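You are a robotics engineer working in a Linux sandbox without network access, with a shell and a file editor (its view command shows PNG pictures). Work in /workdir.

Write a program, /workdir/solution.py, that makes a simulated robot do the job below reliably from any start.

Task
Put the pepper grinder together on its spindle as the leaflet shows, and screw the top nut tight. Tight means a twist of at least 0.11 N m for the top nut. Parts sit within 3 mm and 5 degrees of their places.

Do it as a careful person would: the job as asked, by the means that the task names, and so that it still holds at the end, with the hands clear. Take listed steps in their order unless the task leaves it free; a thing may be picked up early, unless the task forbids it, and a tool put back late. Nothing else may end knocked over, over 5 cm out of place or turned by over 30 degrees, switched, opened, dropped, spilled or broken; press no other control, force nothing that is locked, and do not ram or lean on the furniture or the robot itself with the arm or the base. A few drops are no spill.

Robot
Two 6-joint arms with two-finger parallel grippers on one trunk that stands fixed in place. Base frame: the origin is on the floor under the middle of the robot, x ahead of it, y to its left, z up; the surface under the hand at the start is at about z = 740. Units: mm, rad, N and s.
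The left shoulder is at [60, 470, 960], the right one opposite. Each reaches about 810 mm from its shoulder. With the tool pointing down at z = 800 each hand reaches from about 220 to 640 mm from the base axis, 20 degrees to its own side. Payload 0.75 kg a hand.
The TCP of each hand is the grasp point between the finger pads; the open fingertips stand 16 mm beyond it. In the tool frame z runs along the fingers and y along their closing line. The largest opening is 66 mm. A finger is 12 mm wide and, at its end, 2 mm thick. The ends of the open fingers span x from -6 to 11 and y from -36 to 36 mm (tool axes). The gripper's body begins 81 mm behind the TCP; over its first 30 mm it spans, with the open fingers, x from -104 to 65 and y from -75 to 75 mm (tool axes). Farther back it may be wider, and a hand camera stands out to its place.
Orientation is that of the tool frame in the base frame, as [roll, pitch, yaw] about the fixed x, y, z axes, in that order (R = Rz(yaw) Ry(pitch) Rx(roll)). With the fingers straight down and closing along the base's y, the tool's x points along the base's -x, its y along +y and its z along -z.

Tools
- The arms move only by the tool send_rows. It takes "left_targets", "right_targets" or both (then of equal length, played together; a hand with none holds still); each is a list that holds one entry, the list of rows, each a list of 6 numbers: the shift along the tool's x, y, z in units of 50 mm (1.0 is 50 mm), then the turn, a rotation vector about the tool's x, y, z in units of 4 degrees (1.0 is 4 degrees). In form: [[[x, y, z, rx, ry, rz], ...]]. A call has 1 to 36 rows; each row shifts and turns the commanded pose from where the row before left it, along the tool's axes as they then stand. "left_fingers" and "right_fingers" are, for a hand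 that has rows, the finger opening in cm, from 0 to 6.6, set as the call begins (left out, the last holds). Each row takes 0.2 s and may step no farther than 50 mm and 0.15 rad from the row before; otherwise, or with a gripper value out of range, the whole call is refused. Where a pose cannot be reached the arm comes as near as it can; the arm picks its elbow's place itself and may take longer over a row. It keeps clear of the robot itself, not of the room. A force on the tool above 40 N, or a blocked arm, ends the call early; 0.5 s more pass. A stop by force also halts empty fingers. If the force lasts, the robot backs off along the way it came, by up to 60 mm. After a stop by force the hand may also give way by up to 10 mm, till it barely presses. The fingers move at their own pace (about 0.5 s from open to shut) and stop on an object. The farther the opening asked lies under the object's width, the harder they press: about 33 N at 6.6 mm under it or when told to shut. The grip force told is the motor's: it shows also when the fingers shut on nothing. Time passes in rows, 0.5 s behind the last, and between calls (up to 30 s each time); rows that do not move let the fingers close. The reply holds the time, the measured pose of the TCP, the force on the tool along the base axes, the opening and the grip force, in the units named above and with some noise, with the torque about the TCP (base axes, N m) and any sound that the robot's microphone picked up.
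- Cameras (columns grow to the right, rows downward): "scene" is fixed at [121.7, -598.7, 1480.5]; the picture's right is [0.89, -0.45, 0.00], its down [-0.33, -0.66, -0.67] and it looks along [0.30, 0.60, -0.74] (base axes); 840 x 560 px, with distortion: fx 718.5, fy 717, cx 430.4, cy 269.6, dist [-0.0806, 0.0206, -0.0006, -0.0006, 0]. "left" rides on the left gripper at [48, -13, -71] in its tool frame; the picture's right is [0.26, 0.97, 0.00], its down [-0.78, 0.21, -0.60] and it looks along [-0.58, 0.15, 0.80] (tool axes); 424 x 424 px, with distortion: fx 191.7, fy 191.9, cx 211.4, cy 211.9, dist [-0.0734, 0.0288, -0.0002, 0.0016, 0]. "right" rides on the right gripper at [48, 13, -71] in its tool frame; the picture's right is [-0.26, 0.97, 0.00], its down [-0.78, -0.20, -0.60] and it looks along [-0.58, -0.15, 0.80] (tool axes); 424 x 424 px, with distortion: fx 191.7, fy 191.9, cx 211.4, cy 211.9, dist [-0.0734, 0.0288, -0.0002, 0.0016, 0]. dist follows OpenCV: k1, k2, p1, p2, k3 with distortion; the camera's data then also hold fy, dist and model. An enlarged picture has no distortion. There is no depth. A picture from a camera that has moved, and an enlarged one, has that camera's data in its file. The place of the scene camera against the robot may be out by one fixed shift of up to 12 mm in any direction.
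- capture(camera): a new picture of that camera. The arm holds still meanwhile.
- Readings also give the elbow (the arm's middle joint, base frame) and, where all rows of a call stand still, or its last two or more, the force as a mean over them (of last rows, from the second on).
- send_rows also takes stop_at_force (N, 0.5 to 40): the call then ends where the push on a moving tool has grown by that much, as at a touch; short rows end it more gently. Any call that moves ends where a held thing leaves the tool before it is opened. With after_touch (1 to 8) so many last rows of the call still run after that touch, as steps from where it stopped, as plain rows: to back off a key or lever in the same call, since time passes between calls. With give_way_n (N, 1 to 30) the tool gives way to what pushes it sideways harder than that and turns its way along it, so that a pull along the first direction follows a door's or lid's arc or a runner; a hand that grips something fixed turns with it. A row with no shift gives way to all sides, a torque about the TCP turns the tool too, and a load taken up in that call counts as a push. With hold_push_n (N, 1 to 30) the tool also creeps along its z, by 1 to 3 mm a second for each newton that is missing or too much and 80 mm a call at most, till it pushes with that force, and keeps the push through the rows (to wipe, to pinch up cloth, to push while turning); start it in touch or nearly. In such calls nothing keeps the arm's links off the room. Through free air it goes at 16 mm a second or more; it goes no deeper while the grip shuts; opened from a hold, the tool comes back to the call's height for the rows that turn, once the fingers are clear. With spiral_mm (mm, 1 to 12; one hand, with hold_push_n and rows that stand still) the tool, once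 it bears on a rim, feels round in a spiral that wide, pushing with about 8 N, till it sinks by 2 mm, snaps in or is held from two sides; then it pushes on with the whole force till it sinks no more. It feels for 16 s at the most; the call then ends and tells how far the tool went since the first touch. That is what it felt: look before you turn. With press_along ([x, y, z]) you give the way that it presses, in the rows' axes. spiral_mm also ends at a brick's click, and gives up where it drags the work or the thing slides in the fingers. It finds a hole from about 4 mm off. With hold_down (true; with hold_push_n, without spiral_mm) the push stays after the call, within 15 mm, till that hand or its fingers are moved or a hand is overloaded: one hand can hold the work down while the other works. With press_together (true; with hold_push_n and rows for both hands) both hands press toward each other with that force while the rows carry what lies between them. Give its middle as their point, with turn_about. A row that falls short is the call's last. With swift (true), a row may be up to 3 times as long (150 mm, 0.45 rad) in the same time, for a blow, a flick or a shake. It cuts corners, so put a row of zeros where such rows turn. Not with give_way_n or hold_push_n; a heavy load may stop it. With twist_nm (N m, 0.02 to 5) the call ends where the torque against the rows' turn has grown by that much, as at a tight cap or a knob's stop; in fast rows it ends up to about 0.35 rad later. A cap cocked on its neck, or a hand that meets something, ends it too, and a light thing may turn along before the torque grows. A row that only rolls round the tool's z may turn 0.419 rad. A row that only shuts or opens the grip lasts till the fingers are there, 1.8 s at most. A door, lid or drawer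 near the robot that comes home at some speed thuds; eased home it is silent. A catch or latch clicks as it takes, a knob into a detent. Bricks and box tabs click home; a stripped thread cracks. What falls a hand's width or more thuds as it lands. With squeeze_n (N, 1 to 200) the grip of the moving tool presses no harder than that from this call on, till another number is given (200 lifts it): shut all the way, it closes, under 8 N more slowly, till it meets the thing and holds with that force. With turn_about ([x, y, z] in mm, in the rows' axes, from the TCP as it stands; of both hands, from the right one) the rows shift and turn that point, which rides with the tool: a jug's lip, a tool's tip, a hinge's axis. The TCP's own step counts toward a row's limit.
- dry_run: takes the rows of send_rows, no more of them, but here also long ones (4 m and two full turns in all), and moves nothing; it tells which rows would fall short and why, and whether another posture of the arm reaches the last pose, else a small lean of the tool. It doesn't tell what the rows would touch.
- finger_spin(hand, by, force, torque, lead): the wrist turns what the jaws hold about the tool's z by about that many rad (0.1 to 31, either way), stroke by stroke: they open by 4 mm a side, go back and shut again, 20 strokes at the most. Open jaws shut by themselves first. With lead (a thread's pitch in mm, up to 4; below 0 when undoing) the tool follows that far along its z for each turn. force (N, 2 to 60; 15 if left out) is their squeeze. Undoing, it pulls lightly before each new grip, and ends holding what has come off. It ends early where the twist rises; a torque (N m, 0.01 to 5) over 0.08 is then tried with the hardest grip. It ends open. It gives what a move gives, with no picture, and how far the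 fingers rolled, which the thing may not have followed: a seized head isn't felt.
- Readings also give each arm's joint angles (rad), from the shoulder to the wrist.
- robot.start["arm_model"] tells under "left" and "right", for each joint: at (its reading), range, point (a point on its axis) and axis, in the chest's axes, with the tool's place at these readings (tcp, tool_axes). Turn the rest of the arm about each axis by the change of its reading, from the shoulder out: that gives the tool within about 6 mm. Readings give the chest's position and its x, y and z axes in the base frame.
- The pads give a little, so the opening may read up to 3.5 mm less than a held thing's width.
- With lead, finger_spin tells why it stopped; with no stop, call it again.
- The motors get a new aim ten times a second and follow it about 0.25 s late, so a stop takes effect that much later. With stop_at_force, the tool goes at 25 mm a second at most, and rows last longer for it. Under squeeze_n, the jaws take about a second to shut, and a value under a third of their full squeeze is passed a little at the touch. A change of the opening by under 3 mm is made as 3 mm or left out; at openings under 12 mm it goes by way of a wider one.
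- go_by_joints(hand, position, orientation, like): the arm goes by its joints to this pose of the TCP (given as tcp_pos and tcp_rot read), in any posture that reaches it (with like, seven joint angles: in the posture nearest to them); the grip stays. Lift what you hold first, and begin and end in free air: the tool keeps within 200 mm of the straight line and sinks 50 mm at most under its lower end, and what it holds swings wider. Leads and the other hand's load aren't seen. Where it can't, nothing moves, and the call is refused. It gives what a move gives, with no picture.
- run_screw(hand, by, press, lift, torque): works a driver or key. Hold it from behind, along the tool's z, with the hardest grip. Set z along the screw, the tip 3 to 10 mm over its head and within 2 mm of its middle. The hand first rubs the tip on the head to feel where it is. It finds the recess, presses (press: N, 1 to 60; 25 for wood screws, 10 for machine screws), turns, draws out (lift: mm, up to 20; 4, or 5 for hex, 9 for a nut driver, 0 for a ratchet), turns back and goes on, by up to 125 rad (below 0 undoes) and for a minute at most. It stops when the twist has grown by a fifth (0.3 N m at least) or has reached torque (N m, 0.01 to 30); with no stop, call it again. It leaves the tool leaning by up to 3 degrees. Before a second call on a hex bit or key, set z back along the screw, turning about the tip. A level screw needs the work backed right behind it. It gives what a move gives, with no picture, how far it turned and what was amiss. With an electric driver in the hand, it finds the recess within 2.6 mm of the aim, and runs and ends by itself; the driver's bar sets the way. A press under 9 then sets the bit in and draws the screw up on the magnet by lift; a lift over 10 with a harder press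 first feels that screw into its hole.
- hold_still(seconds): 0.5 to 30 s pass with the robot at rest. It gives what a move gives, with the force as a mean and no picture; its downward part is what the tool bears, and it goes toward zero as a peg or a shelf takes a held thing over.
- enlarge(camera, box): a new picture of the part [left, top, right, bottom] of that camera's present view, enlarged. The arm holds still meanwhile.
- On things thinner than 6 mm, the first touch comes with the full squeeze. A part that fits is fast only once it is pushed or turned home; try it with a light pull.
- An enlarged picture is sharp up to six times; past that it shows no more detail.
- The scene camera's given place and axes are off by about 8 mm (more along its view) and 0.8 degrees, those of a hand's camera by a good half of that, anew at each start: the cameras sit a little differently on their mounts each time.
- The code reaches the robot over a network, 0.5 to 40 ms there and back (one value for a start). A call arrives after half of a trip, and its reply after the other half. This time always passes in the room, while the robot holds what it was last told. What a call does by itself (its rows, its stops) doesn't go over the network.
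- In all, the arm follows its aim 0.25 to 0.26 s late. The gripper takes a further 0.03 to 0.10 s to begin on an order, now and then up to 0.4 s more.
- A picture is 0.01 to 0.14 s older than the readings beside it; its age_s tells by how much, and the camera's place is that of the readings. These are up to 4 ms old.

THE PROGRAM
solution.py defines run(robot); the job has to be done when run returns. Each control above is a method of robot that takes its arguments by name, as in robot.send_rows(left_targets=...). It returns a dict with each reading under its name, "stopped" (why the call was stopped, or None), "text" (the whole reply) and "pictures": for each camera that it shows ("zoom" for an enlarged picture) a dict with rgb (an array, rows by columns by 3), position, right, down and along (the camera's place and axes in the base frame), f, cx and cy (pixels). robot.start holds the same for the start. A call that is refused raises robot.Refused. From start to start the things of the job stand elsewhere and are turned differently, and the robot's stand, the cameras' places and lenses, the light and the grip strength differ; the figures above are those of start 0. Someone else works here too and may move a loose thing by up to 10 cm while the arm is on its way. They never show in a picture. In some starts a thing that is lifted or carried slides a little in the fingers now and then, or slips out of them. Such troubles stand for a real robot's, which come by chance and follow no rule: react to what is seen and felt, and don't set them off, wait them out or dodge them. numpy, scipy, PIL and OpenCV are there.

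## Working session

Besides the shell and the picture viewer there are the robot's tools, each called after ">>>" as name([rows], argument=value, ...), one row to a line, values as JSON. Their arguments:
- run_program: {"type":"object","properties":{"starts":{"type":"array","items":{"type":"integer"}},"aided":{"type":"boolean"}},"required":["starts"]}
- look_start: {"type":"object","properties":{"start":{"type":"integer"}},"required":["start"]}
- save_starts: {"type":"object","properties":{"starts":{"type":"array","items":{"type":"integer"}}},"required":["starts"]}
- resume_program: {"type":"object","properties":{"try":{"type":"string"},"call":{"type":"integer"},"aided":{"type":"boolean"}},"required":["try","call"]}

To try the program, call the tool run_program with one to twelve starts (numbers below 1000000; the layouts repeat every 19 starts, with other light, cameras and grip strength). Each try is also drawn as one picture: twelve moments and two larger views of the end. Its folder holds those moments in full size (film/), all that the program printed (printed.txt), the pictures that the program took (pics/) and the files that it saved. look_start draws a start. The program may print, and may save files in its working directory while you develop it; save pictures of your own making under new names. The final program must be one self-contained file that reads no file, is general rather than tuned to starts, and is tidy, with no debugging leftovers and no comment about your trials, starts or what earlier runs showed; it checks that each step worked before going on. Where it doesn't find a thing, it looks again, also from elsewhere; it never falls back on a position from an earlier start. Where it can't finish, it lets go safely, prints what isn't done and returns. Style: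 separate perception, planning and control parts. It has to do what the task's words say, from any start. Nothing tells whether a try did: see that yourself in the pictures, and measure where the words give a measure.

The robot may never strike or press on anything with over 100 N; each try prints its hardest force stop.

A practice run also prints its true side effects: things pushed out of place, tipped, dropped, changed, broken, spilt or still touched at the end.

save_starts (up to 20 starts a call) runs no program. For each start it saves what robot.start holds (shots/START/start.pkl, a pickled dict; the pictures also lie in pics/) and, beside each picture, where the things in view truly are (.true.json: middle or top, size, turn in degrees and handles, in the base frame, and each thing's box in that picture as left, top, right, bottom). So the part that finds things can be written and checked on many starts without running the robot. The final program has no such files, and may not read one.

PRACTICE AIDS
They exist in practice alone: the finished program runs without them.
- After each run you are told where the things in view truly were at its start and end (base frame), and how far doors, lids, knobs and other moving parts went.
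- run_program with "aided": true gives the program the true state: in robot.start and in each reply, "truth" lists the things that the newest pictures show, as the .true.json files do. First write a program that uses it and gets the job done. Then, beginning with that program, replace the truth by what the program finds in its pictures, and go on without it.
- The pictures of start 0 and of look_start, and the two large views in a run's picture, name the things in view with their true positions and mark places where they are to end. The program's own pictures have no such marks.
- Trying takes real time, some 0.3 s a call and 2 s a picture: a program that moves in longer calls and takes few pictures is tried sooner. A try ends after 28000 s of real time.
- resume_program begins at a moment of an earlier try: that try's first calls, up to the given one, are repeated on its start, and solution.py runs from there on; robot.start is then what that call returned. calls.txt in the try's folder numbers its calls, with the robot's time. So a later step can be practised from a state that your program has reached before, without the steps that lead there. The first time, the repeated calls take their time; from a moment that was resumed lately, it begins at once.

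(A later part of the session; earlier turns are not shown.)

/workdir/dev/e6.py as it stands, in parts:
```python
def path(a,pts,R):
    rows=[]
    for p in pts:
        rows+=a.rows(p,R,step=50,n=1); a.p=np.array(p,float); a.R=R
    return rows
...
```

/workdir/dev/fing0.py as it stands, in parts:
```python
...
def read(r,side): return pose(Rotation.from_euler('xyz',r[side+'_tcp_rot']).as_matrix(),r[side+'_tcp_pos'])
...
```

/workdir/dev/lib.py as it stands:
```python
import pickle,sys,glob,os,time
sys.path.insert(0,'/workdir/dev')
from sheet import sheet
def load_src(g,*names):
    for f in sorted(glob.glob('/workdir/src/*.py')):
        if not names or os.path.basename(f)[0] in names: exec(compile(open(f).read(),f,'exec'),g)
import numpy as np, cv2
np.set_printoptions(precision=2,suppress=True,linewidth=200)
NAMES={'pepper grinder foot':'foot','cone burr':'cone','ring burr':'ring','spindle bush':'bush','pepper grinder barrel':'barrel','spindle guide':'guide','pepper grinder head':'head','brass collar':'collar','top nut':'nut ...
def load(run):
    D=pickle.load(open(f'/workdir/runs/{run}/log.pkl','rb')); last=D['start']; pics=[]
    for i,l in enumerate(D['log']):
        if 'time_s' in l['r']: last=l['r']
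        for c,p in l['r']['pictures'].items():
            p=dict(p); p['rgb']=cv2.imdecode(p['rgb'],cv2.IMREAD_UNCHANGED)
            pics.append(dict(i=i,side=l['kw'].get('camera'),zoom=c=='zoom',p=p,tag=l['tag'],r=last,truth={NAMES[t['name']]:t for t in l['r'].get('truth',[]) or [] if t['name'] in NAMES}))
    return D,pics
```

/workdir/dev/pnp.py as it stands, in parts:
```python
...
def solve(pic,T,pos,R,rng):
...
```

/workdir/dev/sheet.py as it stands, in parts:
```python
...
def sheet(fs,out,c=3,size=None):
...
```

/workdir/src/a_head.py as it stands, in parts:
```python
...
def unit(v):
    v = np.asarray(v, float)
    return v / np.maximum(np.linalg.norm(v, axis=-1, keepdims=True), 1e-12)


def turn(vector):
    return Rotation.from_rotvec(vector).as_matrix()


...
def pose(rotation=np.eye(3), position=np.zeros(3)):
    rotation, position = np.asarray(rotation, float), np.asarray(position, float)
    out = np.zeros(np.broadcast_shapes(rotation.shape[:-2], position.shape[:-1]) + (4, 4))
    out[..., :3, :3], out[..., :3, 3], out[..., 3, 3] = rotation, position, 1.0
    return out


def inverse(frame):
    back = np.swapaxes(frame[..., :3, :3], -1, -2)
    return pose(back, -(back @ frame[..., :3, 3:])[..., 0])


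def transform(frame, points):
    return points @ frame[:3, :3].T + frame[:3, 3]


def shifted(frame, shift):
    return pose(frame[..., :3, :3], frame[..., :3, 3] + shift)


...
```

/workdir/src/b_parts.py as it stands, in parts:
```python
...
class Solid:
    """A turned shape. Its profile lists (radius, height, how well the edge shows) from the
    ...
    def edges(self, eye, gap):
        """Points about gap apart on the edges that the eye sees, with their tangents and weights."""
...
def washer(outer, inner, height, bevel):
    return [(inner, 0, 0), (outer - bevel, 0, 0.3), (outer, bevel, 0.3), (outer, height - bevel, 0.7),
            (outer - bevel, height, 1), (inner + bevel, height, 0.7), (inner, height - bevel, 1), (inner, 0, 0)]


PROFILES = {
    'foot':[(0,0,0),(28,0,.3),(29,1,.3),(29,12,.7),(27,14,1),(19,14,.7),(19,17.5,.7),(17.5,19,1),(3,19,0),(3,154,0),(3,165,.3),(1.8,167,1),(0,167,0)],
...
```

```bash
cd /workdir; cat dev/vis.py dev/label.py dev/kin.py dev/col.py; cat dev/fing0.py
```

```text
import numpy as np, cv2
from scipy.spatial.transform import Rotation as Rot
def unit(v): 
    v=np.asarray(v,float); return v/np.linalg.norm(v,axis=-1,keepdims=True)
def ortho(M):
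    u,_,v=np.linalg.svd(M); return u@v
class Pic:
    def __init__(s,p):
        s.rgb=p['rgb']; s.f=np.array([p['f'],p.get('fy',p['f'])]); s.c=np.array([p['cx'],p['cy']])
        s.dist=np.array(p.get('dist',np.zeros(5)),float)
        s.pos=np.array(p['position'],float); s.R=ortho(np.array([p['right'],p['down'],p['along']]).T)
        s._img=None
    def project(s,X):
        z=np.maximum(X[...,2],1e-3); x=X[...,0]/z; y=X[...,1]/z
        k1,k2,p1,p2,_=s.dist; r2=np.minimum(x*x+y*y,4); g=1+k1*r2+k2*r2*r2
        return np.stack([x*g+2*p1*x*y+p2*(r2+2*x*x),y*g+p1*(r2+2*y*y)+2*p2*x*y],-1)*s.f+s.c
    def ray(s,uv):
        K=np.array([[s.f[0],0,s.c[0]],[0,s.f[1],s.c[1]],[0,0,1]])
        uv=np.asarray(uv,float)
        xy=cv2.undistortPoints(uv.reshape(-1,1,2),K,s.dist).reshape(uv.shape)
        return np.concatenate([xy,np.ones(uv.shape[:-1]+(1,))],-1)
    def img(s,blur=0.8):
        if s._img is None: s._img={}
        if blur not in s._img: s._img[blur]=np.log(cv2.GaussianBlur(s.rgb.astype(np.float32),(0,0),blur)+25)
        return s._img[blur]
def sample(img,uv):
    uv=np.asarray(uv,np.float32)
    return cv2.remap(img,uv[...,0],uv[...,1],cv2.INTER_CUBIC,borderMode=cv2.BORDER_REPLICATE)
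class Solid:
    """profile: (r,z,crease weight) from the bottom up the outside, over the top and down the bore"""
    def __init__(s,prof):
        a=np.array(prof,float); s.r,s.z,s.w=a.T
        d=np.diff(a[:,:2],axis=0); s.n=unit(np.c_[d[:,1],-d[:,0]]); s.len=np.linalg.norm(d,axis=1)
        s.h=s.z.max(); s.R=s.r.max()
        s.mask=np.zeros((int(s.h*10)+3,int(s.R*10)+3),np.uint8)
        cv2.fillPoly(s.mask,[np.round(a[:,:2]*10).astype(np.int32)],1)
        s.mask=cv2.erode(s.mask,np.ones((5,5),np.uint8))
        s.mask[0]=0
    def hides(s,P,eye):
        d=eye-P; L=np.linalg.norm(d,axis=1,keepdims=True)
        t=np.minimum(np.r_[0.6,np.linspace(0,1,60)[1:]**1.5*(s.h+2*s.R)][None],L)
        Q=P[:,None]+(d/L)[:,None]*t[...,None]
        i=np.clip(np.round(Q[...,2]*10),0,s.mask.shape[0]-1).astype(int); j=np.minimum(np.round(np.hypot(Q[...,0],Q[...,1])*10),s.mask.shape[1]-1).astype(int)
        return s.mask[i,j].any(1)
    def edges(s,rho,h,gap):
        """visible edge points, tangents and weights, the eye at (rho,0,h)"""
        P=[];T=[];W=[]
        for i in range(1,len(s.r)-1):
            r,z=s.r[i],s.z[i]
            if r<0.5: continue
            n=int(np.clip(2*np.pi*r/gap,12,120)); ph=(np.arange(n)+0.5)*2*np.pi/n
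            f0,f1=[(nr*(rho*np.cos(ph)-r)+nz*(h-z))>0 for nr,nz in s.n[i-1:i+1]]
            w=np.where(f0&f1,s.w[i],np.where(f0^f1,1.0,0))
            k=w>0; ph=ph[k]
            P.append(np.c_[r*np.cos(ph),r*np.sin(ph),np.full(len(ph),z)]); T.append(np.c_[-np.sin(ph),np.cos(ph),0*ph]); W.append(w[k])
        for i,(nr,nz) in enumerate(s.n):
            if nr<0.05: continue
            c=(s.r[i]-nz*(h-s.z[i])/nr)/max(rho,1e-6)
            if abs(c)>=1: continue
            fore=rho/np.hypot(rho,h-s.z[i])
            n=int(min(round(s.len[i]*fore/gap),40))
            if n<1: continue
            t=(np.arange(n)+0.5)/n; r=s.r[i]+t*(s.r[i+1]-s.r[i]); z=s.z[i]+t*(s.z[i+1]-s.z[i])
            for sn in (np.sqrt(1-c*c),-np.sqrt(1-c*c)):
                P.append(np.c_[r*c,r*sn,z]); T.append(np.tile([-nz*c,-nz*sn,nr],(n,1))); W.append(np.ones(n))
        P,T,W=np.vstack(P),np.vstack(T),np.concatenate(W)
        k=~s.hides(P,np.array([rho,0,h]))
        return P[k],T[k],W[k]
    def seen(s,o,a,gap):
        """edges in camera coordinates for origin o and axis a"""
        h=-o@a; e=-o-h*a; rho=np.linalg.norm(e); ex=e/max(rho,1e-9)
        B=np.array([ex,np.cross(a,ex),a])
        P,T,W=s.edges(rho,h,gap)
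        return P@B+o,T@B,W
def ring(ro,ri,h,c): return [(ri,0,0),(ro-c,0,.3),(ro,c,.3),(ro,h-c,.7),(ro-c,h,1),(ri+c,h,.7),(ri,h-c,1),(ri,0,0)]
PROF={
'foot':[(0,0,0),(28,0,.3),(29,1,.3),(29,12,.7),(27,14,1),(19,14,.7),(19,17.5,.7),(17.5,19,1),(3,19,0),(3,154,0),(3,165,.3),(1.8,167,1),(0,167,0)],
'cone':[(3.5,0,0),(11,0,1),(11.2,9,0),(7.5,18,.5),(3.5,18,1),(3.5,0,0)],
'ring':ring(18.3,12,16,.6),
'bush':ring(7.5,3.5,24,.6),
'barrel':[(20,0,0),(25.5,0,.3),(27,3,1),(27,10.5,1),(25.2,14.5,0),(26,19,0),(24,45,0),(23.7,60,0),(24.5,78,0),(26,90,0),(26,93,0),(24.3,95,.5),(20,95,1),(20,0,0)],
'guide':[(3.5,0,0),(17,0,0),(19.5,2.5,0),(19.5,7,0),(24.5,7,1),(24.5,15,.5),(3.5,15,1),(3.5,0,0)],
'head':[(3.5,0,0),(23,0,0),(25.8,4,0),(26.3,12,0),(25.3,20,0),(19.5,27.5,0),(9,32,0),(3.5,32,1),(3.5,0,0)],
'collar':ring(10,3.5,8,.6),
'nut':[(0,0,0),(9.5,0,.3),(10.3,.8,.3),(10.3,12,0),(8.5,17,0),(4.5,20,0),(0,20,0)]}
NAMES={'pepper grinder foot':'foot','cone burr':'cone','ring burr':'ring','spindle bush':'bush','pepper grinder barrel':'barrel','spindle guide':'guide','pepper grinder head':'head','brass collar':'collar','top nut':'nut'}
SOL={k:Solid(v) for k,v in PROF.items()}
def profiles(pic,P,T,reach,blur=0.8):
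    uv=pic.project(P); t=unit(pic.project(P+T*0.05)-uv); n=np.c_[t[:,1],-t[:,0]]
    step=max(0.5,blur/2); d=np.arange(-np.ceil(reach/step)-1,np.ceil(reach/step)+2)*step
    img=pic.img(blur)
    S=sum(sample(img,uv[:,None]+d[None,:,None]*n[:,None]+k*blur*t[:,None]) for k in (-2,0,2))/3
    g=np.linalg.norm(S[:,2:]-S[:,:-2],axis=2)/(2*step)*np.hypot(blur,1)
    return uv,n,d[1:-1],g
def peaks(d,g,floor=0.02):
    a,b,c=g[:,:-2],g[:,1:-1],g[:,2:]
    top=(b>a)&(b>=c)
    pos=d[1:-1]+(d[1]-d[0])*np.clip(0.5*(a-c)/np.minimum(a-2*b+c,-1e-9),-.5,.5)
    st=np.where(top,b*b/(b*b+(3*floor)**2),0)
    k=np.argsort(-st,axis=1)[:,:5]
    return np.take_along_axis(pos,k,1),np.take_along_axis(st,k,1)
def jac(pic,P,n,c):
    uv=pic.project(P); G=np.stack([((pic.project(P+e*0.01)-uv)*n).sum(1)/0.01 for e in np.eye(3)],1)
    return np.c_[G,np.cross(P-c,G)]
def anneal(J,pos,st,W,prior,x0,sigmas,xp=None):
    x=x0.copy(); xp=np.zeros(len(x)) if xp is None else xp
    for sg in sigmas:
        for _ in range(3):
            r=pos-(J@x)[:,None]; k=st*np.exp(-0.5*(r/sg)**2); tot=k.sum(1)
            w=W*tot/(tot+0.25)*st.max(1)**0.5/sg**2; m=(k*r).sum(1)/(tot+1e-9)
            H=(J*w[:,None]).T@J
            x+=np.linalg.solve(H+prior,J.T@(w*m)-prior@(x-xp))
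    return x,H,(W*k.max(1)).sum()/W.sum()
def draw(pic,P,img=None,scale=2,col=(0,255,0)):
    if img is None: img=cv2.resize(pic.rgb,None,fx=scale,fy=scale,interpolation=cv2.INTER_CUBIC)
    for u,v in (pic.project(P)+0.5)*scale-0.5:
        if 0<=u<img.shape[1] and 0<=v<img.shape[0]: cv2.circle(img,(int(round(u*16)),int(round(v*16))),10,col,-1,cv2.LINE_AA,4)
    return img
# true camera poses of the survey pictures, from the aided truth
import sys; sys.path.insert(0,'/workdir/dev')
from lib import *
import pnp, vis
for s in sys.argv[1:]:
    D,P=load(s); out={}
    T={NAMES[t['name']]:np.array(t['centre']) for t in D['start']['truth'] if t['name'] in NAMES}
    S=[p for p in P if p['tag']=='survey']
    fm={c:cv2.dilate(cv2.morphologyEx((np.percentile([p['p']['rgb'][...,0] for p in S if p['side']==c],40,axis=0)<70).astype(np.uint8),cv2.MORPH_OPEN,np.ones((3,3))),np.ones((7,7)))>0 for c in('left','right')}
    for p in S:
        T.update({n:np.array(t['centre']) for n,t in p['truth'].items()})
        pic=vis.Pic(p['p']); pic.fm=fm[p['side']]
        try: pos,R,sc,sd=pnp.solve(pic,T,pic.pos,pic.R,8.4)
        except ValueError: continue
        out[p['i']]=dict(pos=pos,R=R,sc=sc,sd=np.degrees(sd[3:]).max(),T=dict(T),fm=pic.fm)
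    print(s,' '.join('%.2f/%.2f'%(o['sc'],o['sd']) for o in out.values()))
    pickle.dump(out,open(f'runs/{s}/pnp.pkl','wb'))
class Kin:
    def __init__(s,m,chest=np.array([0,0,960.])):
        k=[0,1,3,4,5,6]
        s.at=np.array(m['at'])[k]; s.range=np.array(m['range'])[k]
        s.point=np.array(m['point'])[k]+chest
        a=np.array(m['axis'])[k]; s.axis=a/np.linalg.norm(a,axis=1)[:,None]
        s.tcp=np.array(m['tcp'])+chest
        u,_,v=np.linalg.svd(np.array(m['tool_axes']).T); s.R=u@v
    def fk(s,q):
        R=np.eye(3); t=np.zeros(3); P=[];A=[]
        for Rj,p,a in zip(Rot.from_rotvec(s.axis*(q-s.at)[:,None]).as_matrix(),s.point,s.axis):
            P.append(R@p+t); A.append(R@a)
            t=t+R@(p-Rj@p); R=R@Rj
        return R@s.tcp+t,R@s.R,np.array(P),np.array(A)
    def jac(s,q):
        p,R,P,A=s.fk(q)
        return np.vstack([np.cross(A,p-P).T,A.T])
    def ik(s,p,R,q):
        q=np.array(q,float); W=np.array([1,1,1,200,200,200.])
        for i in range(40):
            pp,RR,P,A=s.fk(q)
            e=np.r_[p-pp,Rot.from_matrix(R@RR.T).as_rotvec()]*W
            if np.abs(e).max()<0.01: return q
            J=np.vstack([np.cross(A,pp-P).T,A.T])*W[:,None]
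            d=np.linalg.solve(J.T@J+np.eye(6)*25,J.T@e)
            q=np.clip(q+d/max(1,np.abs(d).max()/0.4),s.range[:,0],s.range[:,1])
        return None
def box(x,y,z,step=12):
    g=np.meshgrid(*[np.linspace(a,b,int(np.ceil((b-a)/step))+1) for a,b in (x,y,z)])
    return np.stack(g,-1).reshape(-1,3)
def hand_points(side,opening=66):
    sg=1 if side=='right' else -1
    P=[box((-36,16),(-75,75),(-108,-81)),box((16,66),(sg*13-10,sg*13+10),(-92,-68)),box((-106,-25),(-32,32),(-152,-106)),box((-35,35),(-35,35),(-230,-108),18)]
    for z in np.arange(16,-82,-8):
        f=min((16-z)/70,1)
        for s in (-1,1): P.append(box((-6-f*30,8+f*16),sorted((s*opening/2,s*(opening/2+2+f*26))),(z,z)))
    return np.vstack(P)
import sys; sys.path.insert(0,'/workdir/dev')
from lib import *
import vis
load_src(globals(),'a','b')
F={k:[] for k in list(SOLIDS)+['table']}; tabs=[]
for s in range(10):
    D,P=load(f'010_start{s}'); L=pickle.load(open(f'runs/010_start{s}/pnp.pkl','rb'))
    for p in P:
        o=L.get(p['i'])
        if o is None or o['sc']<0.6 or o['sd']>0.2: continue
        pic=vis.Pic(p['p']); l=np.log(cv2.GaussianBlur(pic.rgb.astype(np.float32),(0,0),0.7)+12)
        f=np.stack([l[...,0]-l[...,2],l[...,0]-l[...,1],l.mean(2)],-1)
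        M={}
        for n,c in o['T'].items():
            X=(SOLIDS[n].shell(20 if n=='foot' else np.inf)+[c[0],c[1],740]-o['pos'])@o['R']
            if X[:,2].min()<50 or np.abs(X[:,:2]/X[:,2:]).max()>1.3: continue
            M[n]=cv2.fillConvexPoly(np.zeros((424,424),np.uint8),cv2.convexHull(np.round(pic.project(X)).astype(np.int32)),1)
        anyp=sum(M.values())
        v,u=np.mgrid[:424,:424]; d=pic.ray(np.stack([u,v],-1))@o['R'].T; X=o['pos']+d*((740-o['pos'][2])/d[...,2:])
        wall=[t['centre'][0] for t in D['start']['truth'] if t['name']=='leaflet'][0]-105
        tab=(d[...,2]<0)&(X[...,0]<wall-10)&(X[...,0]>wall-270)&(X[...,1]>-200)&(X[...,1]<400)&~o['fm']&(cv2.dilate(anyp,np.ones((9,9)))==0)
        if tab.sum()<2000: continue
        t=np.median(f[tab],0); tabs.append(np.r_[s,t])
        F['table'].append((f[tab]-t)[::20])
        for n,m in M.items():
            k=(cv2.erode(m,np.ones((3,3)))>0)&~o['fm']&(anyp==1)
            F[n].append(f[k]-t)
tabs=np.array(tabs); print(np.percentile(tabs[:,1:],[0,5,50,95,100],axis=0))
ims=[]
for n,v in F.items():
    v=np.vstack(v); print(n,len(v),np.percentile(v,[5,25,50,75,95],axis=0).T.tolist().__repr__()[:0],*np.percentile(v,[5,25,50,75,95],axis=0).T)
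    row=[]
    for j,rg in ((1,(-.5,.7)),(2,(-2,1))):
        H=np.histogram2d(v[:,j],v[:,0],bins=120,range=[rg,(-.8,1.2)])[0]; H=(np.log1p(H/H.max()*300)/np.log(301)*255).astype(np.uint8)
        im=cv2.cvtColor(cv2.resize(H[::-1],(360,300),interpolation=cv2.INTER_NEAREST),cv2.COLOR_GRAY2RGB)
        for x in np.arange(-.8,1.2,.2): im[:,int((x+.8)*180)]=(90,0,0) if abs(x)>.01 else (255,0,0)
        for y in np.arange(-2,1,.2 if j==1 else .5):
            r=int(300-(y-rg[0])/(rg[1]-rg[0])*300)
            if 0<=r<300: im[r]=(90,0,0) if abs(y)>.01 else (255,0,0)
        cv2.putText(im,n,(5,20),0,.7,(0,255,0)); row.append(im)
    ims.append(np.vstack(row))
sheet(ims,'view/a.png',5)
import sys; sys.path.insert(0,'/workdir/dev')
from lib import *
load_src(globals(),'a','b','k')
import vis
def read(r,side): return pose(Rotation.from_euler('xyz',r[side+'_tcp_rot']).as_matrix(),r[side+'_tcp_pos'])
def cam(p): return pose(vis.ortho(np.array([p['right'],p['down'],p['along']]).T),p['position'])
out={}
for s in range(10):
    D,P=load(f'010_start{s}'); L=pickle.load(open(f'runs/010_start{s}/pnp.pkl','rb'))
    for side in SIDES:
        K=Kinematics(D['start']['arm_model'][side],np.array(D['start']['chest position']))
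        M=inverse(read(D['start'],side))@cam(D['start']['pictures'][side])
        S=[p for p in P if p['side']==side and p['i'] in L and L[p['i']]['sc']>.57]
        q=K.angles(np.array([cam(p['p'])@inverse(M) for p in S])); C=np.array([pose(L[p['i']]['R'],L[p['i']]['pos']) for p in S]); sd=np.array([L[p['i']]['sd'] for p in S])+.05
        def mount(x): return pose(turn(x[9:12]/57.3)@M[:3,:3],M[:3,3]+x[6:9])
        def f(x):
            E=K.tool(q+x[:6]/57.3)@mount(x); pts=np.array([[0,-60,280.],[150,-100,250],[-150,-100,250],[0,50,350]])
            r=[(transform(inverse(e)@c,pts)-pts)*.15/w for e,c,w in zip(E,C,sd)]
            return np.r_[np.ravel(r),x[:6]/5,x[6:9]/10,x[9:]/.5]
        R=least_squares(f,np.zeros(12),loss='soft_l1'); x=R.x
        print(s,side,M[:3,3],x,np.median(np.abs(R.fun)).round(2)); out[s,side]=dict(M=M,mount=mount(x),x=x)
pickle.dump(out,open('dev/mounts.pkl','wb'))
# triangulate hand-picked finger points
D=pickle.load(open('runs/008_start3/log.pkl','rb')); pic=vis.Pic([l for l in D['log'] if l['kind']=='pic'][0]['pic']); Mt=out[3,'right']['mount']
def tri(obs):
    def f(x): return np.ravel([pic.project(transform(inverse(Mt),np.array([x[0],sg*(op/2+x[1]),x[2]])))-uv for sg,op,uv in obs])
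    R=least_squares(f,[0,0,0.]); print(R.x,R.fun)
tri([(-1,66,(149,188)),(1,66,(284,156)),(-1,35,(177,181)),(1,35,(251,163))])
tri([(-1,66,(156,204)),(1,66,(285,174)),(-1,35,(184,197)),(1,35,(254,181))])
```

View /workdir/start0/pics/000_scene.png

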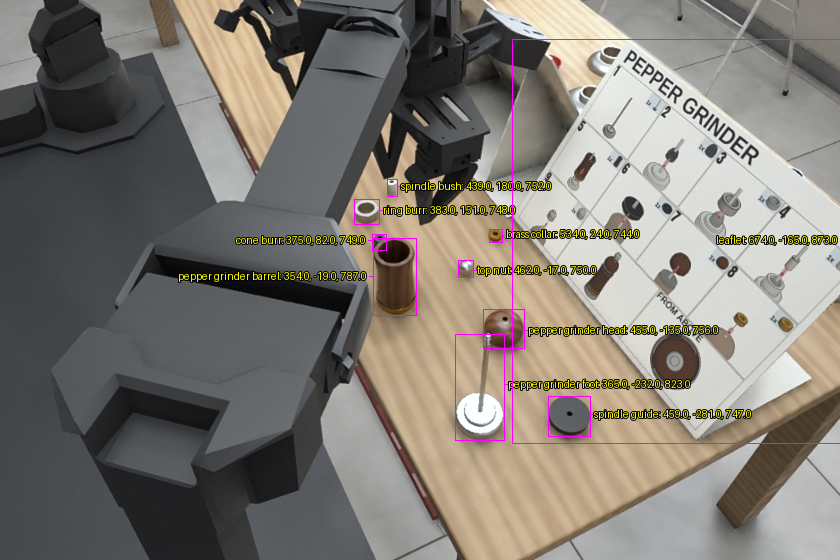

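```bash
cd /workdir; cat dev/sheet.py; cat > /tmp/v.py <<'E'
import sys; sys.path.insert(0,'/workdir/dev')
from lib import *
D,P=load('010_start2')
S=[p['p']['rgb'] for p in P if p['tag']=='survey']
sheet(S,'view/a.png',4)
E
python3 /tmp/v.py
```

```text
import sys,glob
from PIL import Image, ImageDraw
def sheet(fs,out,c=3,size=None):
    ims=[Image.open(x).convert('RGB') if isinstance(x,str) else Image.fromarray(x) for x in fs]
    if size: ims=[i.resize((size,int(size*i.height/i.width)),Image.LANCZOS) for i in ims]
    w=max(i.width for i in ims);h=max(i.height for i in ims)
    W=Image.new('RGB',(w*c,h*((len(ims)+c-1)//c)))
    for i,m in enumerate(ims):
        if isinstance(fs[i],str): ImageDraw.Draw(m).text((3,3),fs[i].split('/')[-1],fill=(0,255,0))
        W.paste(m,((i%c)*w,(i//c)*h))
    W.save(out)
if __name__=='__main__':
    sheet(sys.argv[4:],sys.argv[1],int(sys.argv[2]),int(sys.argv[3]) or None)
```

View /workdir/view/a.png

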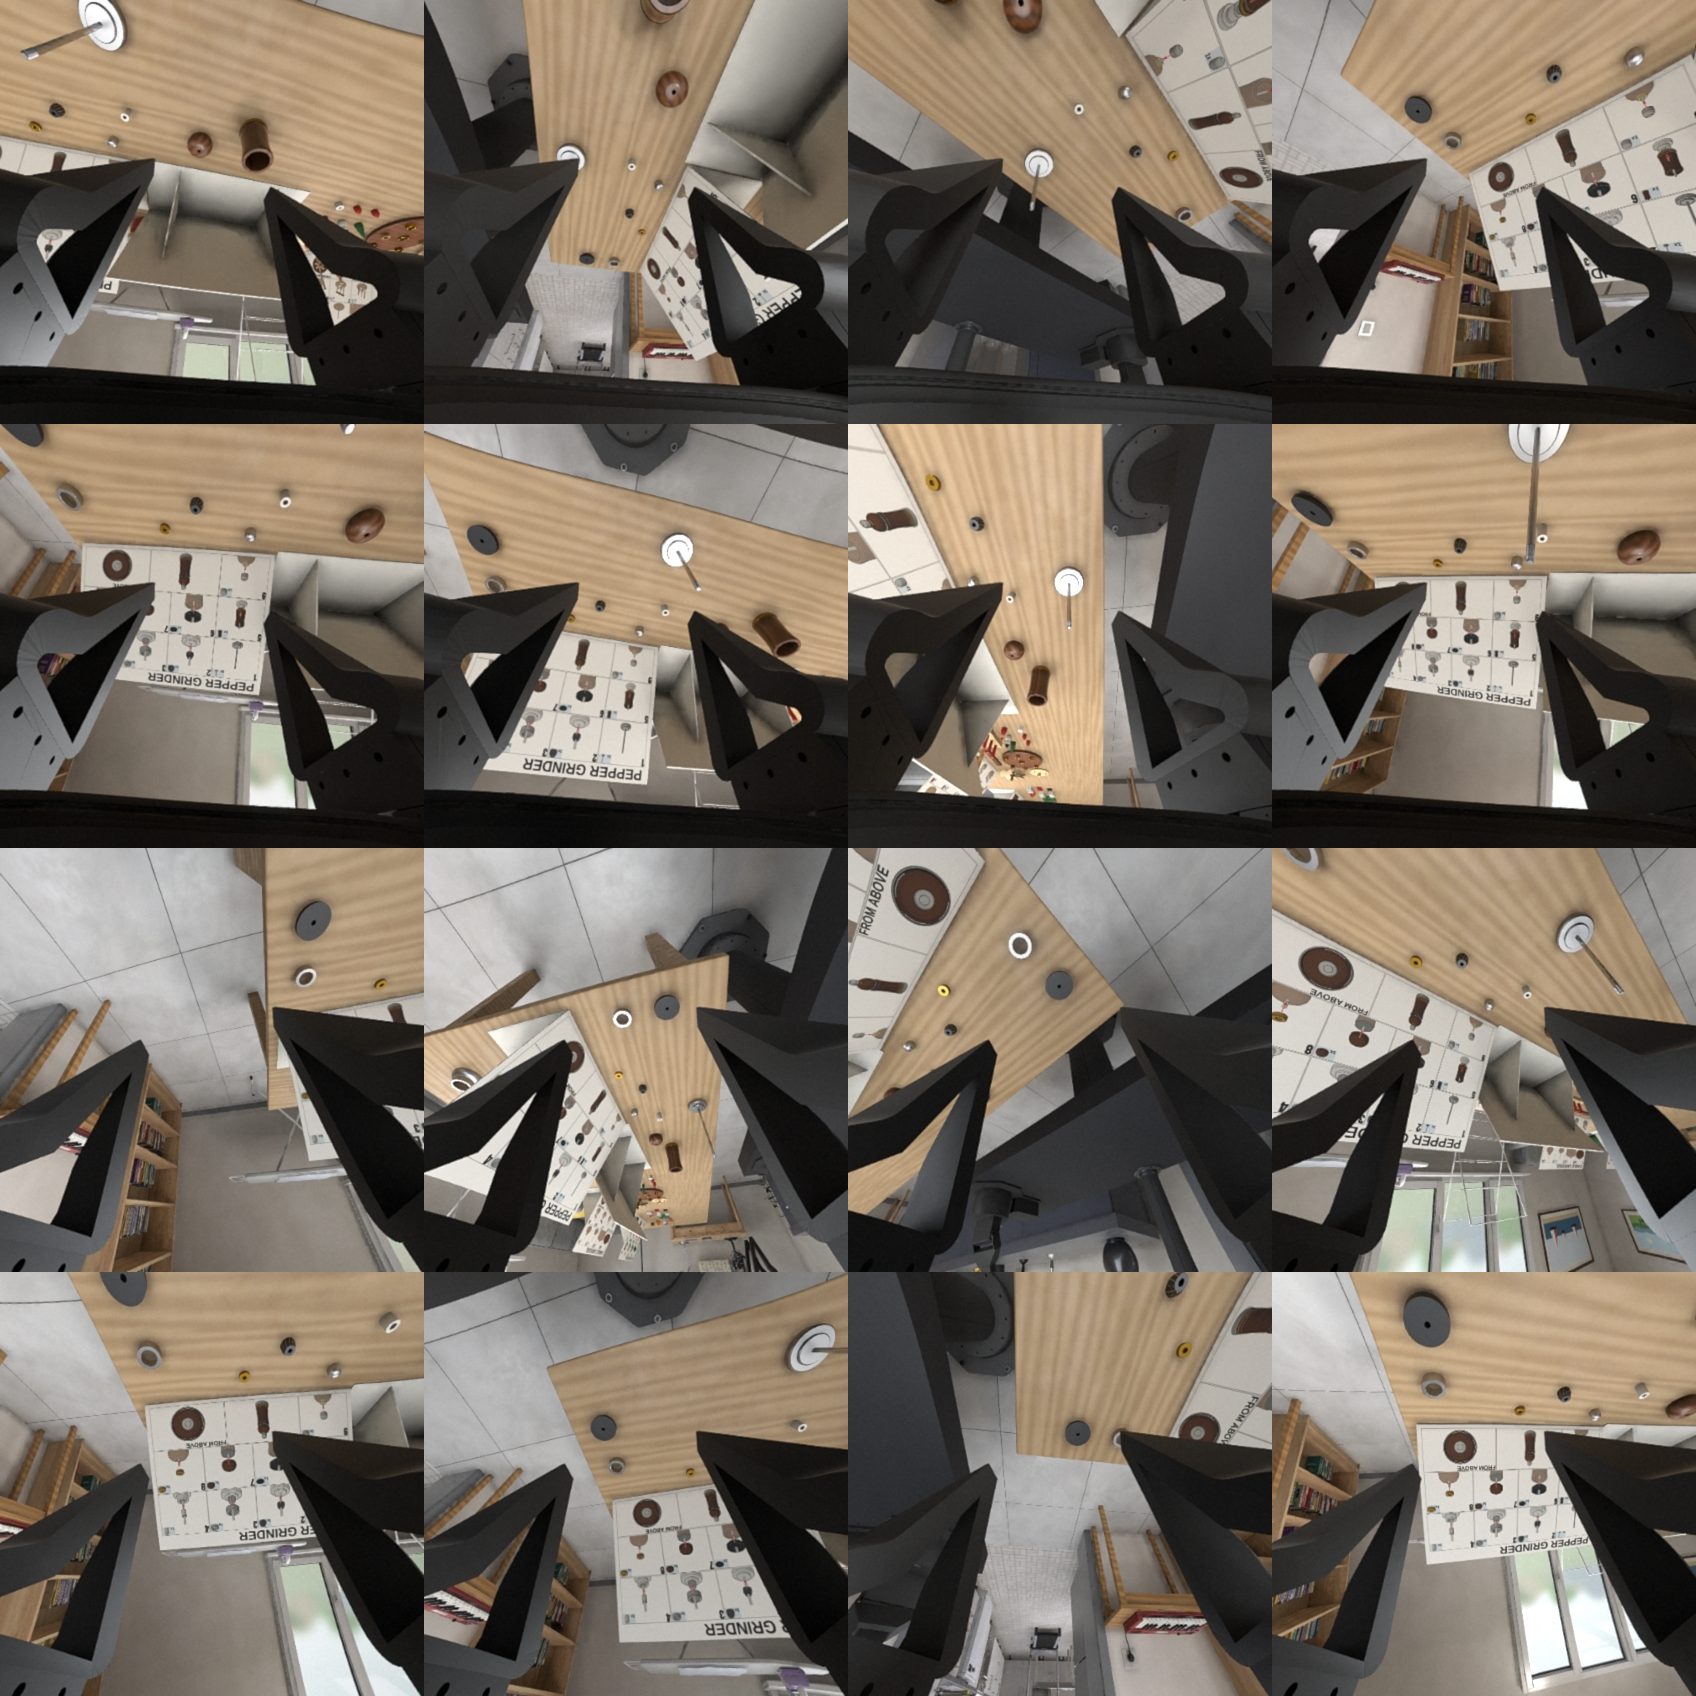

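```bash
cd /workdir; python3 - <<'E'
import json,glob,collections,pickle
import numpy as np
S=collections.defaultdict(set)
L={}
for s in range(19):
    T={}
    for f in glob.glob(f'shots/{s}/pics/*.true.json'):
        d=json.load(open(f)); d=d if isinstance(d,list) else d.get('things',d)
        for t in d:
            T[t['name']]=t
            if t['name']!='leaflet' and abs(t['centre'][1])<480: S[t['name']].add(tuple(t['size']))
    L[s]=T
for k,v in S.items(): print(k,sorted(v))
print(L[0]['top nut'],L[0]['leaflet'])
E
python3 - <<'E'
import pickle,numpy as np
np.set_printoptions(precision=1,suppress=True,linewidth=200)
M=pickle.load(open('/workdir/dev/mounts.pkl','rb'))
for k,v in M.items(): print(k,v['M'][:3,3],v['x'])
E
```

```text
pepper grinder foot [(58.0, 58.0, 167.0)]
cone burr [(22.0, 22.0, 18.0)]
ring burr [(37.0, 35.0, 16.0)]
spindle bush [(15.0, 15.0, 24.0)]
pepper grinder barrel [(52.0, 52.0, 95.0)]
spindle guide [(49.0, 47.0, 15.0)]
pepper grinder head [(52.0, 49.0, 32.0)]
brass collar [(20.0, 20.0, 8.0)]
top nut [(21.0, 21.0, 20.0)]
fountain tower [(44.0, 44.0, 168.0)]
fountain auger [(27.0, 27.0, 178.0)]
{'name': 'top nut', 'centre': [462.0, -17.0, 750.0], 'size': [21.0, 21.0, 20.0], 'yaw': 127.0, 'tilt': 0, 'foot_top_z': [740.0, 760.0], 'box': [144, 169, 154, 180]} {'name': 'leaflet', 'centre': [674.0, -165.0, 873.0], 'size': [420.0, 193.0, 265.0], 'yaw': -90.0, 'tilt': 0, 'foot_top_z': [740.0, 1005.0], 'box': [-2, 200, 172, 346]}
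(0, 'left') [ 47.5 -13.1 -71.2] [-1.2 -0.1  0.2  2.5 -1.1 -0.7 -1.5  8.1 -2.2 -0.3  0.1 -0. ]
(0, 'right') [ 48.5  12.8 -70.4] [-1.   0.1 -0.2  1.8  0.8 -3.3  5.5  2.2 -3.3 -0.3 -0.4 -0. ]
(1, 'left') [ 48.2 -13.7 -71.2] [-2.  -0.2  0.4  4.2 -1.7  1.  -3.9  1.1  4.2 -0.   0.5  0. ]
(1, 'right') [ 48.3  13.6 -70.6] [ 1.4 -0.2  0.3 -2.5 -1.2  1.3 -2.2  0.1  5.1  0.3 -0.3  0. ]
(2, 'left') [ 47.6 -12.7 -71.6] [ -1.2  -0.3   0.4   1.3  -1.5   1.    3.6   0.6 -11.1   0.   -0.1   0. ]
(2, 'right') [ 48.9  12.5 -70.5] [-0.1  0.8 -1.  -1.3  1.8 -1.6 -2.9  0.5  1.1 -0.3  0.  -0. ]
(3, 'left') [ 48.9 -12.6 -71.5] [ 0.3 -0.9  0.8 -1.9 -1.3  0.2  2.3  2.8 10.   0.1 -0.3 -0. ]
(3, 'right') [ 47.3  13.1 -70.4] [-0.9 -0.6  0.5  3.7 -0.5  1.4 -0.4 -4.   1.9 -0.5 -0.6  0. ]
(4, 'left') [ 48.2 -11.6 -71.1] [-1.7  1.3 -1.1  5.5  0.   0.2 -1.3  1.1 -2.1 -0.1  0.2 -0. ]
(4, 'right') [ 47.4  11.9 -70.5] [ 0.2  0.7 -1.4 -1.1  2.1  4.2 -1.5  1.4  7.7 -0.1 -0.1  0. ]
(5, 'left') [ 48.7 -13.7 -71.4] [-0.4 -0.1  0.4  0.  -1.6 -1.9  2.6  0.1 -2.3  0.2 -0.2 -0. ]
(5, 'right') [ 47.8  13.4 -70.7] [-0.  -0.5  0.3  0.9 -0.5  4.9 -6.9 -0.4  2.2 -0.4 -0.4  0. ]
(6, 'left') [ 48.5 -13.4 -71.3] [-1.2 -0.2  0.4  2.3 -1.7 -5.   4.1 -1.  -5.6  0.2  0.1 -0. ]
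(6, 'right') [ 47.7  13.1 -70.5] [-0.3 -0.3  0.5  0.6 -0.1 -1.3  3.5  7.1 -4.9 -0.5  0.1 -0. ]
(7, 'left') [ 48.5 -12.1 -71.5] [-0.3 -1.4  1.5 -1.2 -3.3 -2.9  3.1  4.  -1.4 -0.1  0.2 -0. ]
(7, 'right') [ 47.1  12.5 -70.7] [-0.5 -0.2  0.2  1.4 -0.3 -0.4 -2.   3.8 -6.6  0.   0.3 -0. ]
(8, 'left') [ 48.3 -12.  -71.2] [-0.1  0.6 -0.9  2.2  1.6  5.2  1.4  1.5 -1.7  0.   0.1  0. ]
(8, 'right') [ 47.6  12.6 -70.4] [-0.6 -0.2 -0.4  0.8  1.5  2.9 -1.9  2.1  1.9 -0.2  0.3  0. ]
(9, 'left') [ 47.9 -13.3 -71.2] [ 1.1 -0.2  0.5 -3.2 -0.3  0.5 -0.8  2.8 -2.4  0.2 -0.2 -0. ]
(9, 'right') [ 48.2  13.  -70.8] [-0.5 -0.4 -0.   1.6 -0.   2.1  3.2  3.7 -7.1 -0.   0.   0. ]
```

```bash
cd /workdir; python3 - <<'E'
s=open('src/b_parts.py').read()
i=s.index('PROFILES = {')
s=s[:i]+'''FOOT_BASE = [(0, 0, 0), (28, 0, 0.3), (29, 1, 0.3), (29, 12, 0.7), (27, 14, 1), (19, 14, 0.7), (19, 17.5, 0.7),
             (17.5, 19, 1), (3, 19, 0)]
SPINDLE = [(3, 154, 0), (3, 165, 0.3), (1.8, 167, 1), (0, 167, 0)]
SOLIDS = {name: Solid(profile) for name, profile in {
    "foot": FOOT_BASE + SPINDLE,
    "cone": [(3.5, 0, 0), (11, 0, 1), (11.2, 9, 0), (7.5, 18, 0.5), (3.5, 18, 1), (3.5, 0, 0)],
    "ring": washer(18.3, 12, 16, 0.6),
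    "bush": washer(7.5, 3.5, 24, 0.6),
    "barrel": [(20, 0, 0), (25.5, 0, 0.3), (27, 3, 1), (27, 10.5, 1), (25.2, 14.5, 0), (26, 19, 0), (24, 45, 0),
               (23.7, 60, 0), (24.5, 78, 0), (26, 90, 0), (26, 93, 0), (24.3, 95, 0.5), (20, 95, 1), (20, 0, 0)],
    "guide": [(3.5, 0, 0), (17, 0, 0), (19.5, 2.5, 0), (19.5, 7, 0), (24.5, 7, 1), (24.5, 15, 0.5), (3.5, 15, 1),
              (3.5, 0, 0)],
    "head": [(3.5, 0, 0), (23, 0, 0), (25.8, 4, 0), (26.3, 12, 0), (25.3, 20, 0), (19.5, 27.5, 0), (9, 32, 0),
             (3.5, 32, 1), (3.5, 0, 0)],
    "collar": washer(10, 3.5, 8, 0.6),
    "nut": [(0, 0, 0), (9.5, 0, 0.3), (10.3, 0.8, 0.3), (10.3, 12, 0), (8.5, 17, 0), (4.5, 20, 0), (0, 20, 0)],
}.items()}
BARE_FOOT = Solid(FOOT_BASE + [(0, 19, 0)])

WOOD, SHADE, DARK, PALE, BROWN, BRASS = range(6)
COLOURS = {"foot": [PALE, DARK], "cone": [DARK, SHADE], "ring": [PALE, SHADE, DARK], "bush": [PALE, SHADE],
           "barrel": [BROWN], "guide": [DARK], "head": [BROWN], "collar": [BRASS], "nut": [PALE, SHADE, DARK]}
TABLE_Z = 740.0
'''
open('src/b_parts.py','w').write(s)
E
cat > src/c_see.py <<'E'


# ======================================================================================
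# Perception: pictures, and shapes fitted to their edges
# ======================================================================================

class Picture:
    """One picture of a hand's camera. Points are given in the camera's frame."""

    def __init__(self, data):
        self.rgb = np.asarray(data["rgb"], np.float32)
        self.size = np.array(self.rgb.shape[1::-1])
        self.focal = np.array([data["f"], data.get("fy", data["f"])])
        self.centre = np.array([data["cx"], data["cy"]])
        self.dist = np.array(data.get("dist", np.zeros(5)), float)
        axes = np.transpose([data["right"], data["down"], data["along"]])
        self.reported = pose(Rotation.from_matrix(axes).as_matrix(), data["position"])
        self.fields = {}

    def project(self, points):
        x, y = np.moveaxis(points[..., :2] / np.maximum(points[..., 2:], 1e-3), -1, 0)
        k1, k2, p1, p2 = self.dist[:4]
        square = np.minimum(x * x + y * y, 4.0)
        gain = 1 + k1 * square + k2 * square ** 2 + 2 * (p1 * y + p2 * x)
        return np.stack([x * gain + p2 * square, y * gain + p1 * square], -1) * self.focal + self.centre

    def rays(self, pixels):
        flat = np.asarray((pixels - self.centre) / self.focal, float).reshape(-1, 1, 2)
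        flat = cv2.undistortPoints(flat, np.eye(3), self.dist).reshape(np.shape(pixels))
        return unit(np.concatenate([flat, np.ones(flat.shape[:-1] + (1,))], -1))

    def shows(self, pixels, border=2):
        return ((pixels >= border) & (pixels <= self.size - 1 - border)).all(-1)

    def at(self, image, pixels):
        column, row = np.moveaxis(np.clip(np.round(pixels), 0, self.size - 1).astype(int), -1, 0)
        return image[row, column]

    def edge_field(self, blur):
        """Strength (0 to 1) and doubled angle of the colour gradient, as complex numbers."""
        if blur not in self.fields:
            smooth = np.log(cv2.GaussianBlur(self.rgb, (0, 0), blur) + 25)
            slope = (np.gradient(smooth, axis=1) + 1j * np.gradient(smooth, axis=0)) * np.hypot(blur, 1)
            self.fields[blur] = (slope ** 2).sum(-1) / ((np.abs(slope) ** 2).sum(-1) + EDGE_FLOOR ** 2)
        return self.fields[blur]

    def edges_across(self, pixels, normals, reach, blur):
        """Offsets and strengths (0 to 1) of the clearest edges along each normal."""
        smooth, step = cv2.GaussianBlur(self.rgb, (0, 0), blur), max(0.5, blur / 2)
        offsets = np.arange(-np.ceil(reach / step) - 2, np.ceil(reach / step) + 3) * step
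        line = pixels[:, None] + offsets[:, None] * normals[:, None]
        aside = normals[:, None, ::-1] * [2 * blur, -2 * blur]
        colour = np.mean([cv2.remap(smooth, np.float32(line + k * aside), None, cv2.INTER_CUBIC,
                                    borderMode=cv2.BORDER_REPLICATE) for k in (-1, 0, 1)], 0)
        slope = np.linalg.norm(colour[:, 2:] - colour[:, :-2], axis=2) / (2 * step) * np.hypot(blur, 1)
        before, here, after = slope[:, :-2], slope[:, 1:-1], slope[:, 2:]
        found = offsets[2:-2] + step * np.clip((before - after) / np.minimum(2 * (before - 2 * here + after), -1e-9), -0.5, 0.5)
        contrast = (here / (colour[:, 2:-2].mean(2) + 25)) ** 2
        strength = np.where((here > before) & (here >= after), contrast / (contrast + EDGE_FLOOR ** 2), 0)
        best = np.argsort(-strength, axis=1)[:, :5]
        return np.take_along_axis(found, best, 1), np.take_along_axis(strength, best, 1)


EDGE_FLOOR = 0.06
Outline = namedtuple("Outline", "points pixels normals weights share")
Fit = namedtuple("Fit", "place score information")


def outline(picture, solid, place, hidden):
    """The edges that the picture would show of the solid at this place, and their share of all."""
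    scale = np.linalg.norm(place[:3, 3] + place[:3, 2] * solid.height / 2) / picture.focal[0]
    points, tangents, weights = solid.edges(inverse(place)[:3, 3], max(2 * scale, solid.radius / 12))
    points, tangents = transform(place, points), tangents @ place[:3, :3].T
    pixels = picture.project(points)
    normals = unit(picture.project(points + 0.05 * tangents) - pixels)[:, ::-1] * [1, -1]
    keep = picture.shows(pixels) & (points[:, 2] > 10) & ~hidden(points)
    return Outline(points[keep], pixels[keep], normals[keep], weights[keep], weights[keep].sum() / weights.sum())


def slide(picture, solid, place, hidden, reach, scales=(1.0,)):
    """Move the place across the view by up to reach, and along it by the scales, to where its edges fit best."""
    seen = outline(picture, solid, place, hidden)
    if len(seen.points) < 8:
        return place
    middle = seen.points.mean(0)
    pixel = picture.project(middle)
    span = reach * picture.focal[0] / np.linalg.norm(middle)
    step = max(1, int(span / 14))
    steps = np.arange(-np.ceil(span / step), np.ceil(span / step) + 1) * step
    shifts = np.stack(np.meshgrid(steps, steps), -1).reshape(-1, 2)
    wanted = seen.weights * (seen.normals @ [1, -1j]) ** 2 / seen.weights.sum()
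    field = picture.edge_field(0.7 * step)
    scores = np.array([(picture.at(field, pixel + (seen.pixels - pixel) / scale + shifts[:, None]) @ wanted).real
                       for scale in scales]) - 0.05 * (shifts ** 2).sum(1) / span ** 2
    scale, shift = np.unravel_index(scores.argmax(), scores.shape)
    return shifted(place, picture.rays(pixel + shifts[shift]) * np.linalg.norm(middle) * scales[scale] - middle)


def refine(pictures, solid, place, hidden, depth, tilt):
    """Settle the solid on the edges. depth and tilt tell how far these may be out."""
    pivot = np.array([0, 0, solid.height / 2])
    sight = unit(transform(place, pivot))
    along = np.outer(sight, sight)
    prior = np.zeros((6, 6))
    prior[:3, :3], prior[3:, 3:] = along / depth ** 2 + (np.eye(3) - along) / 20 ** 2, np.eye(3) / tilt ** 2
    moved, score, information = np.zeros(6), 0.0, prior
    for widths in ((2.0, 1.4, 1.0), (1.0, 0.7, 0.5)):
        middle, rows, shares = transform(place, pivot), [], []
        for picture in pictures:
            seen = outline(picture, solid, place, hidden)
            if len(seen.points) < 8:
                continue
            coarse = max(1.0, 0.25 * picture.focal[0] / np.linalg.norm(middle) * widths[0] / 2)
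            offsets, strengths = picture.edges_across(seen.pixels, seen.normals, 3 * widths[0] * coarse, 0.6 * coarse)
            slopes = ((picture.project(seen.points[:, None] + 0.01 * np.eye(3)) - seen.pixels[:, None])
                      * seen.normals[:, None]).sum(-1) / 0.01
            rows.append((np.c_[slopes, np.cross(seen.points - middle, slopes)] / coarse, offsets / coarse, strengths,
                         seen.weights))
            shares.append(seen.share)
        if not rows:
            return Fit(place, 0.0, prior)
        slopes, offsets, strengths, weights = (np.concatenate(column) for column in zip(*rows))
        step = np.zeros(6)
        for width in np.repeat(widths, 3):
            misses = offsets - (slopes @ step)[:, None]
            match = strengths * np.exp(-0.5 * (misses / width) ** 2)
            total = match.sum(1) + 1e-9
            pull = 0.25 * weights * total / (total + 0.25) * np.sqrt(strengths.max(1)) / width ** 2
            information = (slopes.T * pull) @ slopes + prior
            step += np.linalg.solve(information, slopes.T @ (pull * (match * misses).sum(1) / total) - prior @ (moved + step))
        score = np.average(match.max(1), weights=weights) * min(1.0, sum(shares) / 0.35)
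        rotation = turn(step[3:]) @ place[:3, :3]
        place, moved = pose(rotation, middle + step[:3] - rotation @ pivot), moved + step
    return Fit(place, score, information)


# ======================================================================================
# Perception: finding parts on the table by their colours
# ======================================================================================

def colour_classes(picture):
    """Each pixel's class, judged against the wood of the table."""
    red, green, blue = np.moveaxis(np.log(cv2.GaussianBlur(picture.rgb, (0, 0), 0.6) + 12), -1, 0)
    warm, hue, light = red - blue, red - green - 0.43 * (red - blue), (red + green + blue) / 3
    wood = (warm > 0.25) & (warm < 0.55) & (np.abs(hue) < 0.07) & (light > 4.45)
    if wood.mean() < 0.01:
        return np.full(warm.shape, DARK)
    warm, hue, light = (feature - np.median(feature[wood]) for feature in (warm, hue, light))
    return np.select([(hue < -0.06) & (warm > 0), (hue > 0.03) & (warm > -0.25) & (light < -0.2),
                      (warm < -0.13) & (light < -0.35), warm < -0.13, light < -0.25],
                     [BRASS, BROWN, DARK, PALE, SHADE], WOOD)


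def colour_matches(picture, classes, camera, solid, colours, rotation, hidden, count):
    """The places on the table where the solid, so turned, best fits a patch of its colours."""
    patch = np.isin(classes, colours)
    stride = 1 if solid.radius < 9 else 2
    pixels = np.argwhere(patch[::stride, ::stride])[:, ::-1] * stride
    if not len(pixels):
        return []
    sights = picture.rays(pixels)
    rays = sights @ camera[:3, :3].T
    axis, lying = rotation[:, 2], abs(rotation[2, 2]) < 0.5
    ranges = (TABLE_Z + (solid.radius if lying else solid.height / 2) - camera[2, 3]) / np.minimum(rays[:, 2], -1e-3)
    middles = camera[:3, 3] + rays * ranges[:, None]
    keep = (rays[:, 2] < -0.3) & within_work_area(middles) & ~hidden(sights * ranges[:, None])
    rays, ranges, middles = rays[keep], ranges[keep], middles[keep]
    across = unit(np.cross(rays, axis + 1e-6))[:, None]
    angle = np.arange(12)[:, None] * np.pi / 6
    outward = across * np.cos(angle) + np.cross(across, rays[:, None]) * np.sin(angle)
    rise = outward @ axis
    radial = outward - rise[..., None] * axis
    heights = solid.z - solid.height / 2
    corner = (np.linalg.norm(radial, axis=-1)[..., None] * solid.r + rise[..., None] * heights).argmax(-1)
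    rim = unit(radial) * solid.r[corner][..., None] + axis * heights[corner][..., None]
    margin = outward * (2.0 * ranges / picture.focal[0])[:, None, None]
    inner, outer, core = (picture.project(transform(inverse(camera), middles[:, None] + offset))
                          for offset in (0.72 * rim, 1.15 * rim + margin, 0.35 * rim))
    filled = 0.7 * picture.at(patch, inner).mean(1) + 0.3 * picture.at(patch, core).mean(1)
    around = picture.at(classes, outer)
    free = (0.5 * ~np.isin(around, np.setdiff1d(colours, SHADE)) + 0.5 * (around <= SHADE)).mean(1)
    scores = filled * free ** 2 * picture.shows(inner).all(1)
    found = []
    while len(found) < count and scores.max(initial=0) > 0.25:
        best = scores.argmax()
        found.append((scores[best], pose(rotation, middles[best] - axis * solid.height / 2)))
        scores[np.linalg.norm(middles - middles[best], axis=1) < 1.5 * solid.radius + 5] = 0
    return found


def within_work_area(points):
    return (points[..., 0] > 150) & (points[..., 0] < 720) & (np.abs(points[..., 1]) < 540)


def finger_shadow(mount, opening, margin):
    """A test for the points, in the camera's frame, that lie in line with a finger or margin from it."""
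    planes = []
    for side in (-1, 1):
        corners = transform(inverse(mount), (FINGER_OUTLINE + [0, opening / 2, 0]) * [1, side, 1])
        normals = unit(np.cross(corners[:-1], corners[1:]))
        planes.append(normals * np.sign(normals @ corners.mean(0))[:, None])

    def hidden(points):
        inside = unit(points) @ np.vstack(planes).T > -margin
        return inside[..., :3].all(-1) | inside[..., 3:].all(-1)
    return hidden


FINGER_OUTLINE = np.array([(24, 26, -45), (6.4, 1.7, 19.2), (-3, 1.5, 18), (-36, 0, -55)])
E
cat > dev/t_det.py <<'E'
import sys; sys.path.insert(0,'/workdir/dev')
from lib import *
load_src(globals(),'a','b','c','k')
MO=pickle.load(open('dev/mounts.pkl','rb'))
s=int(sys.argv[1])
D,P=load(f'010_start{s}'); L=pickle.load(open(f'runs/010_start{s}/pnp.pkl','rb'))
ims=[]
for p in [p for p in P if p['tag']=='survey'][int(sys.argv[2])::2]:
    pic=Picture(p['p']); C=colour_classes(pic)
    im=np.array([(200,170,120),(130,100,70),(30,30,30),(255,255,255),(255,0,0),(255,255,0)],np.uint8)[C]
    v,u=np.mgrid[:424,:424]; hid=finger_shadow(MO[s,p['side']]['mount'],66,0.0)(pic.rays(np.stack([u,v],-1)))
    e=cv2.morphologyEx(hid.astype(np.uint8),cv2.MORPH_GRADIENT,np.ones((2,2)))>0
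    o=p['p']['rgb'].copy(); o[e]=(0,255,0)
    ims+=[o[:330],im[:330]]
sheet(ims,'view/a.png',4)
E
python3 dev/t_det.py 4 0
```

```text
(no output)
```

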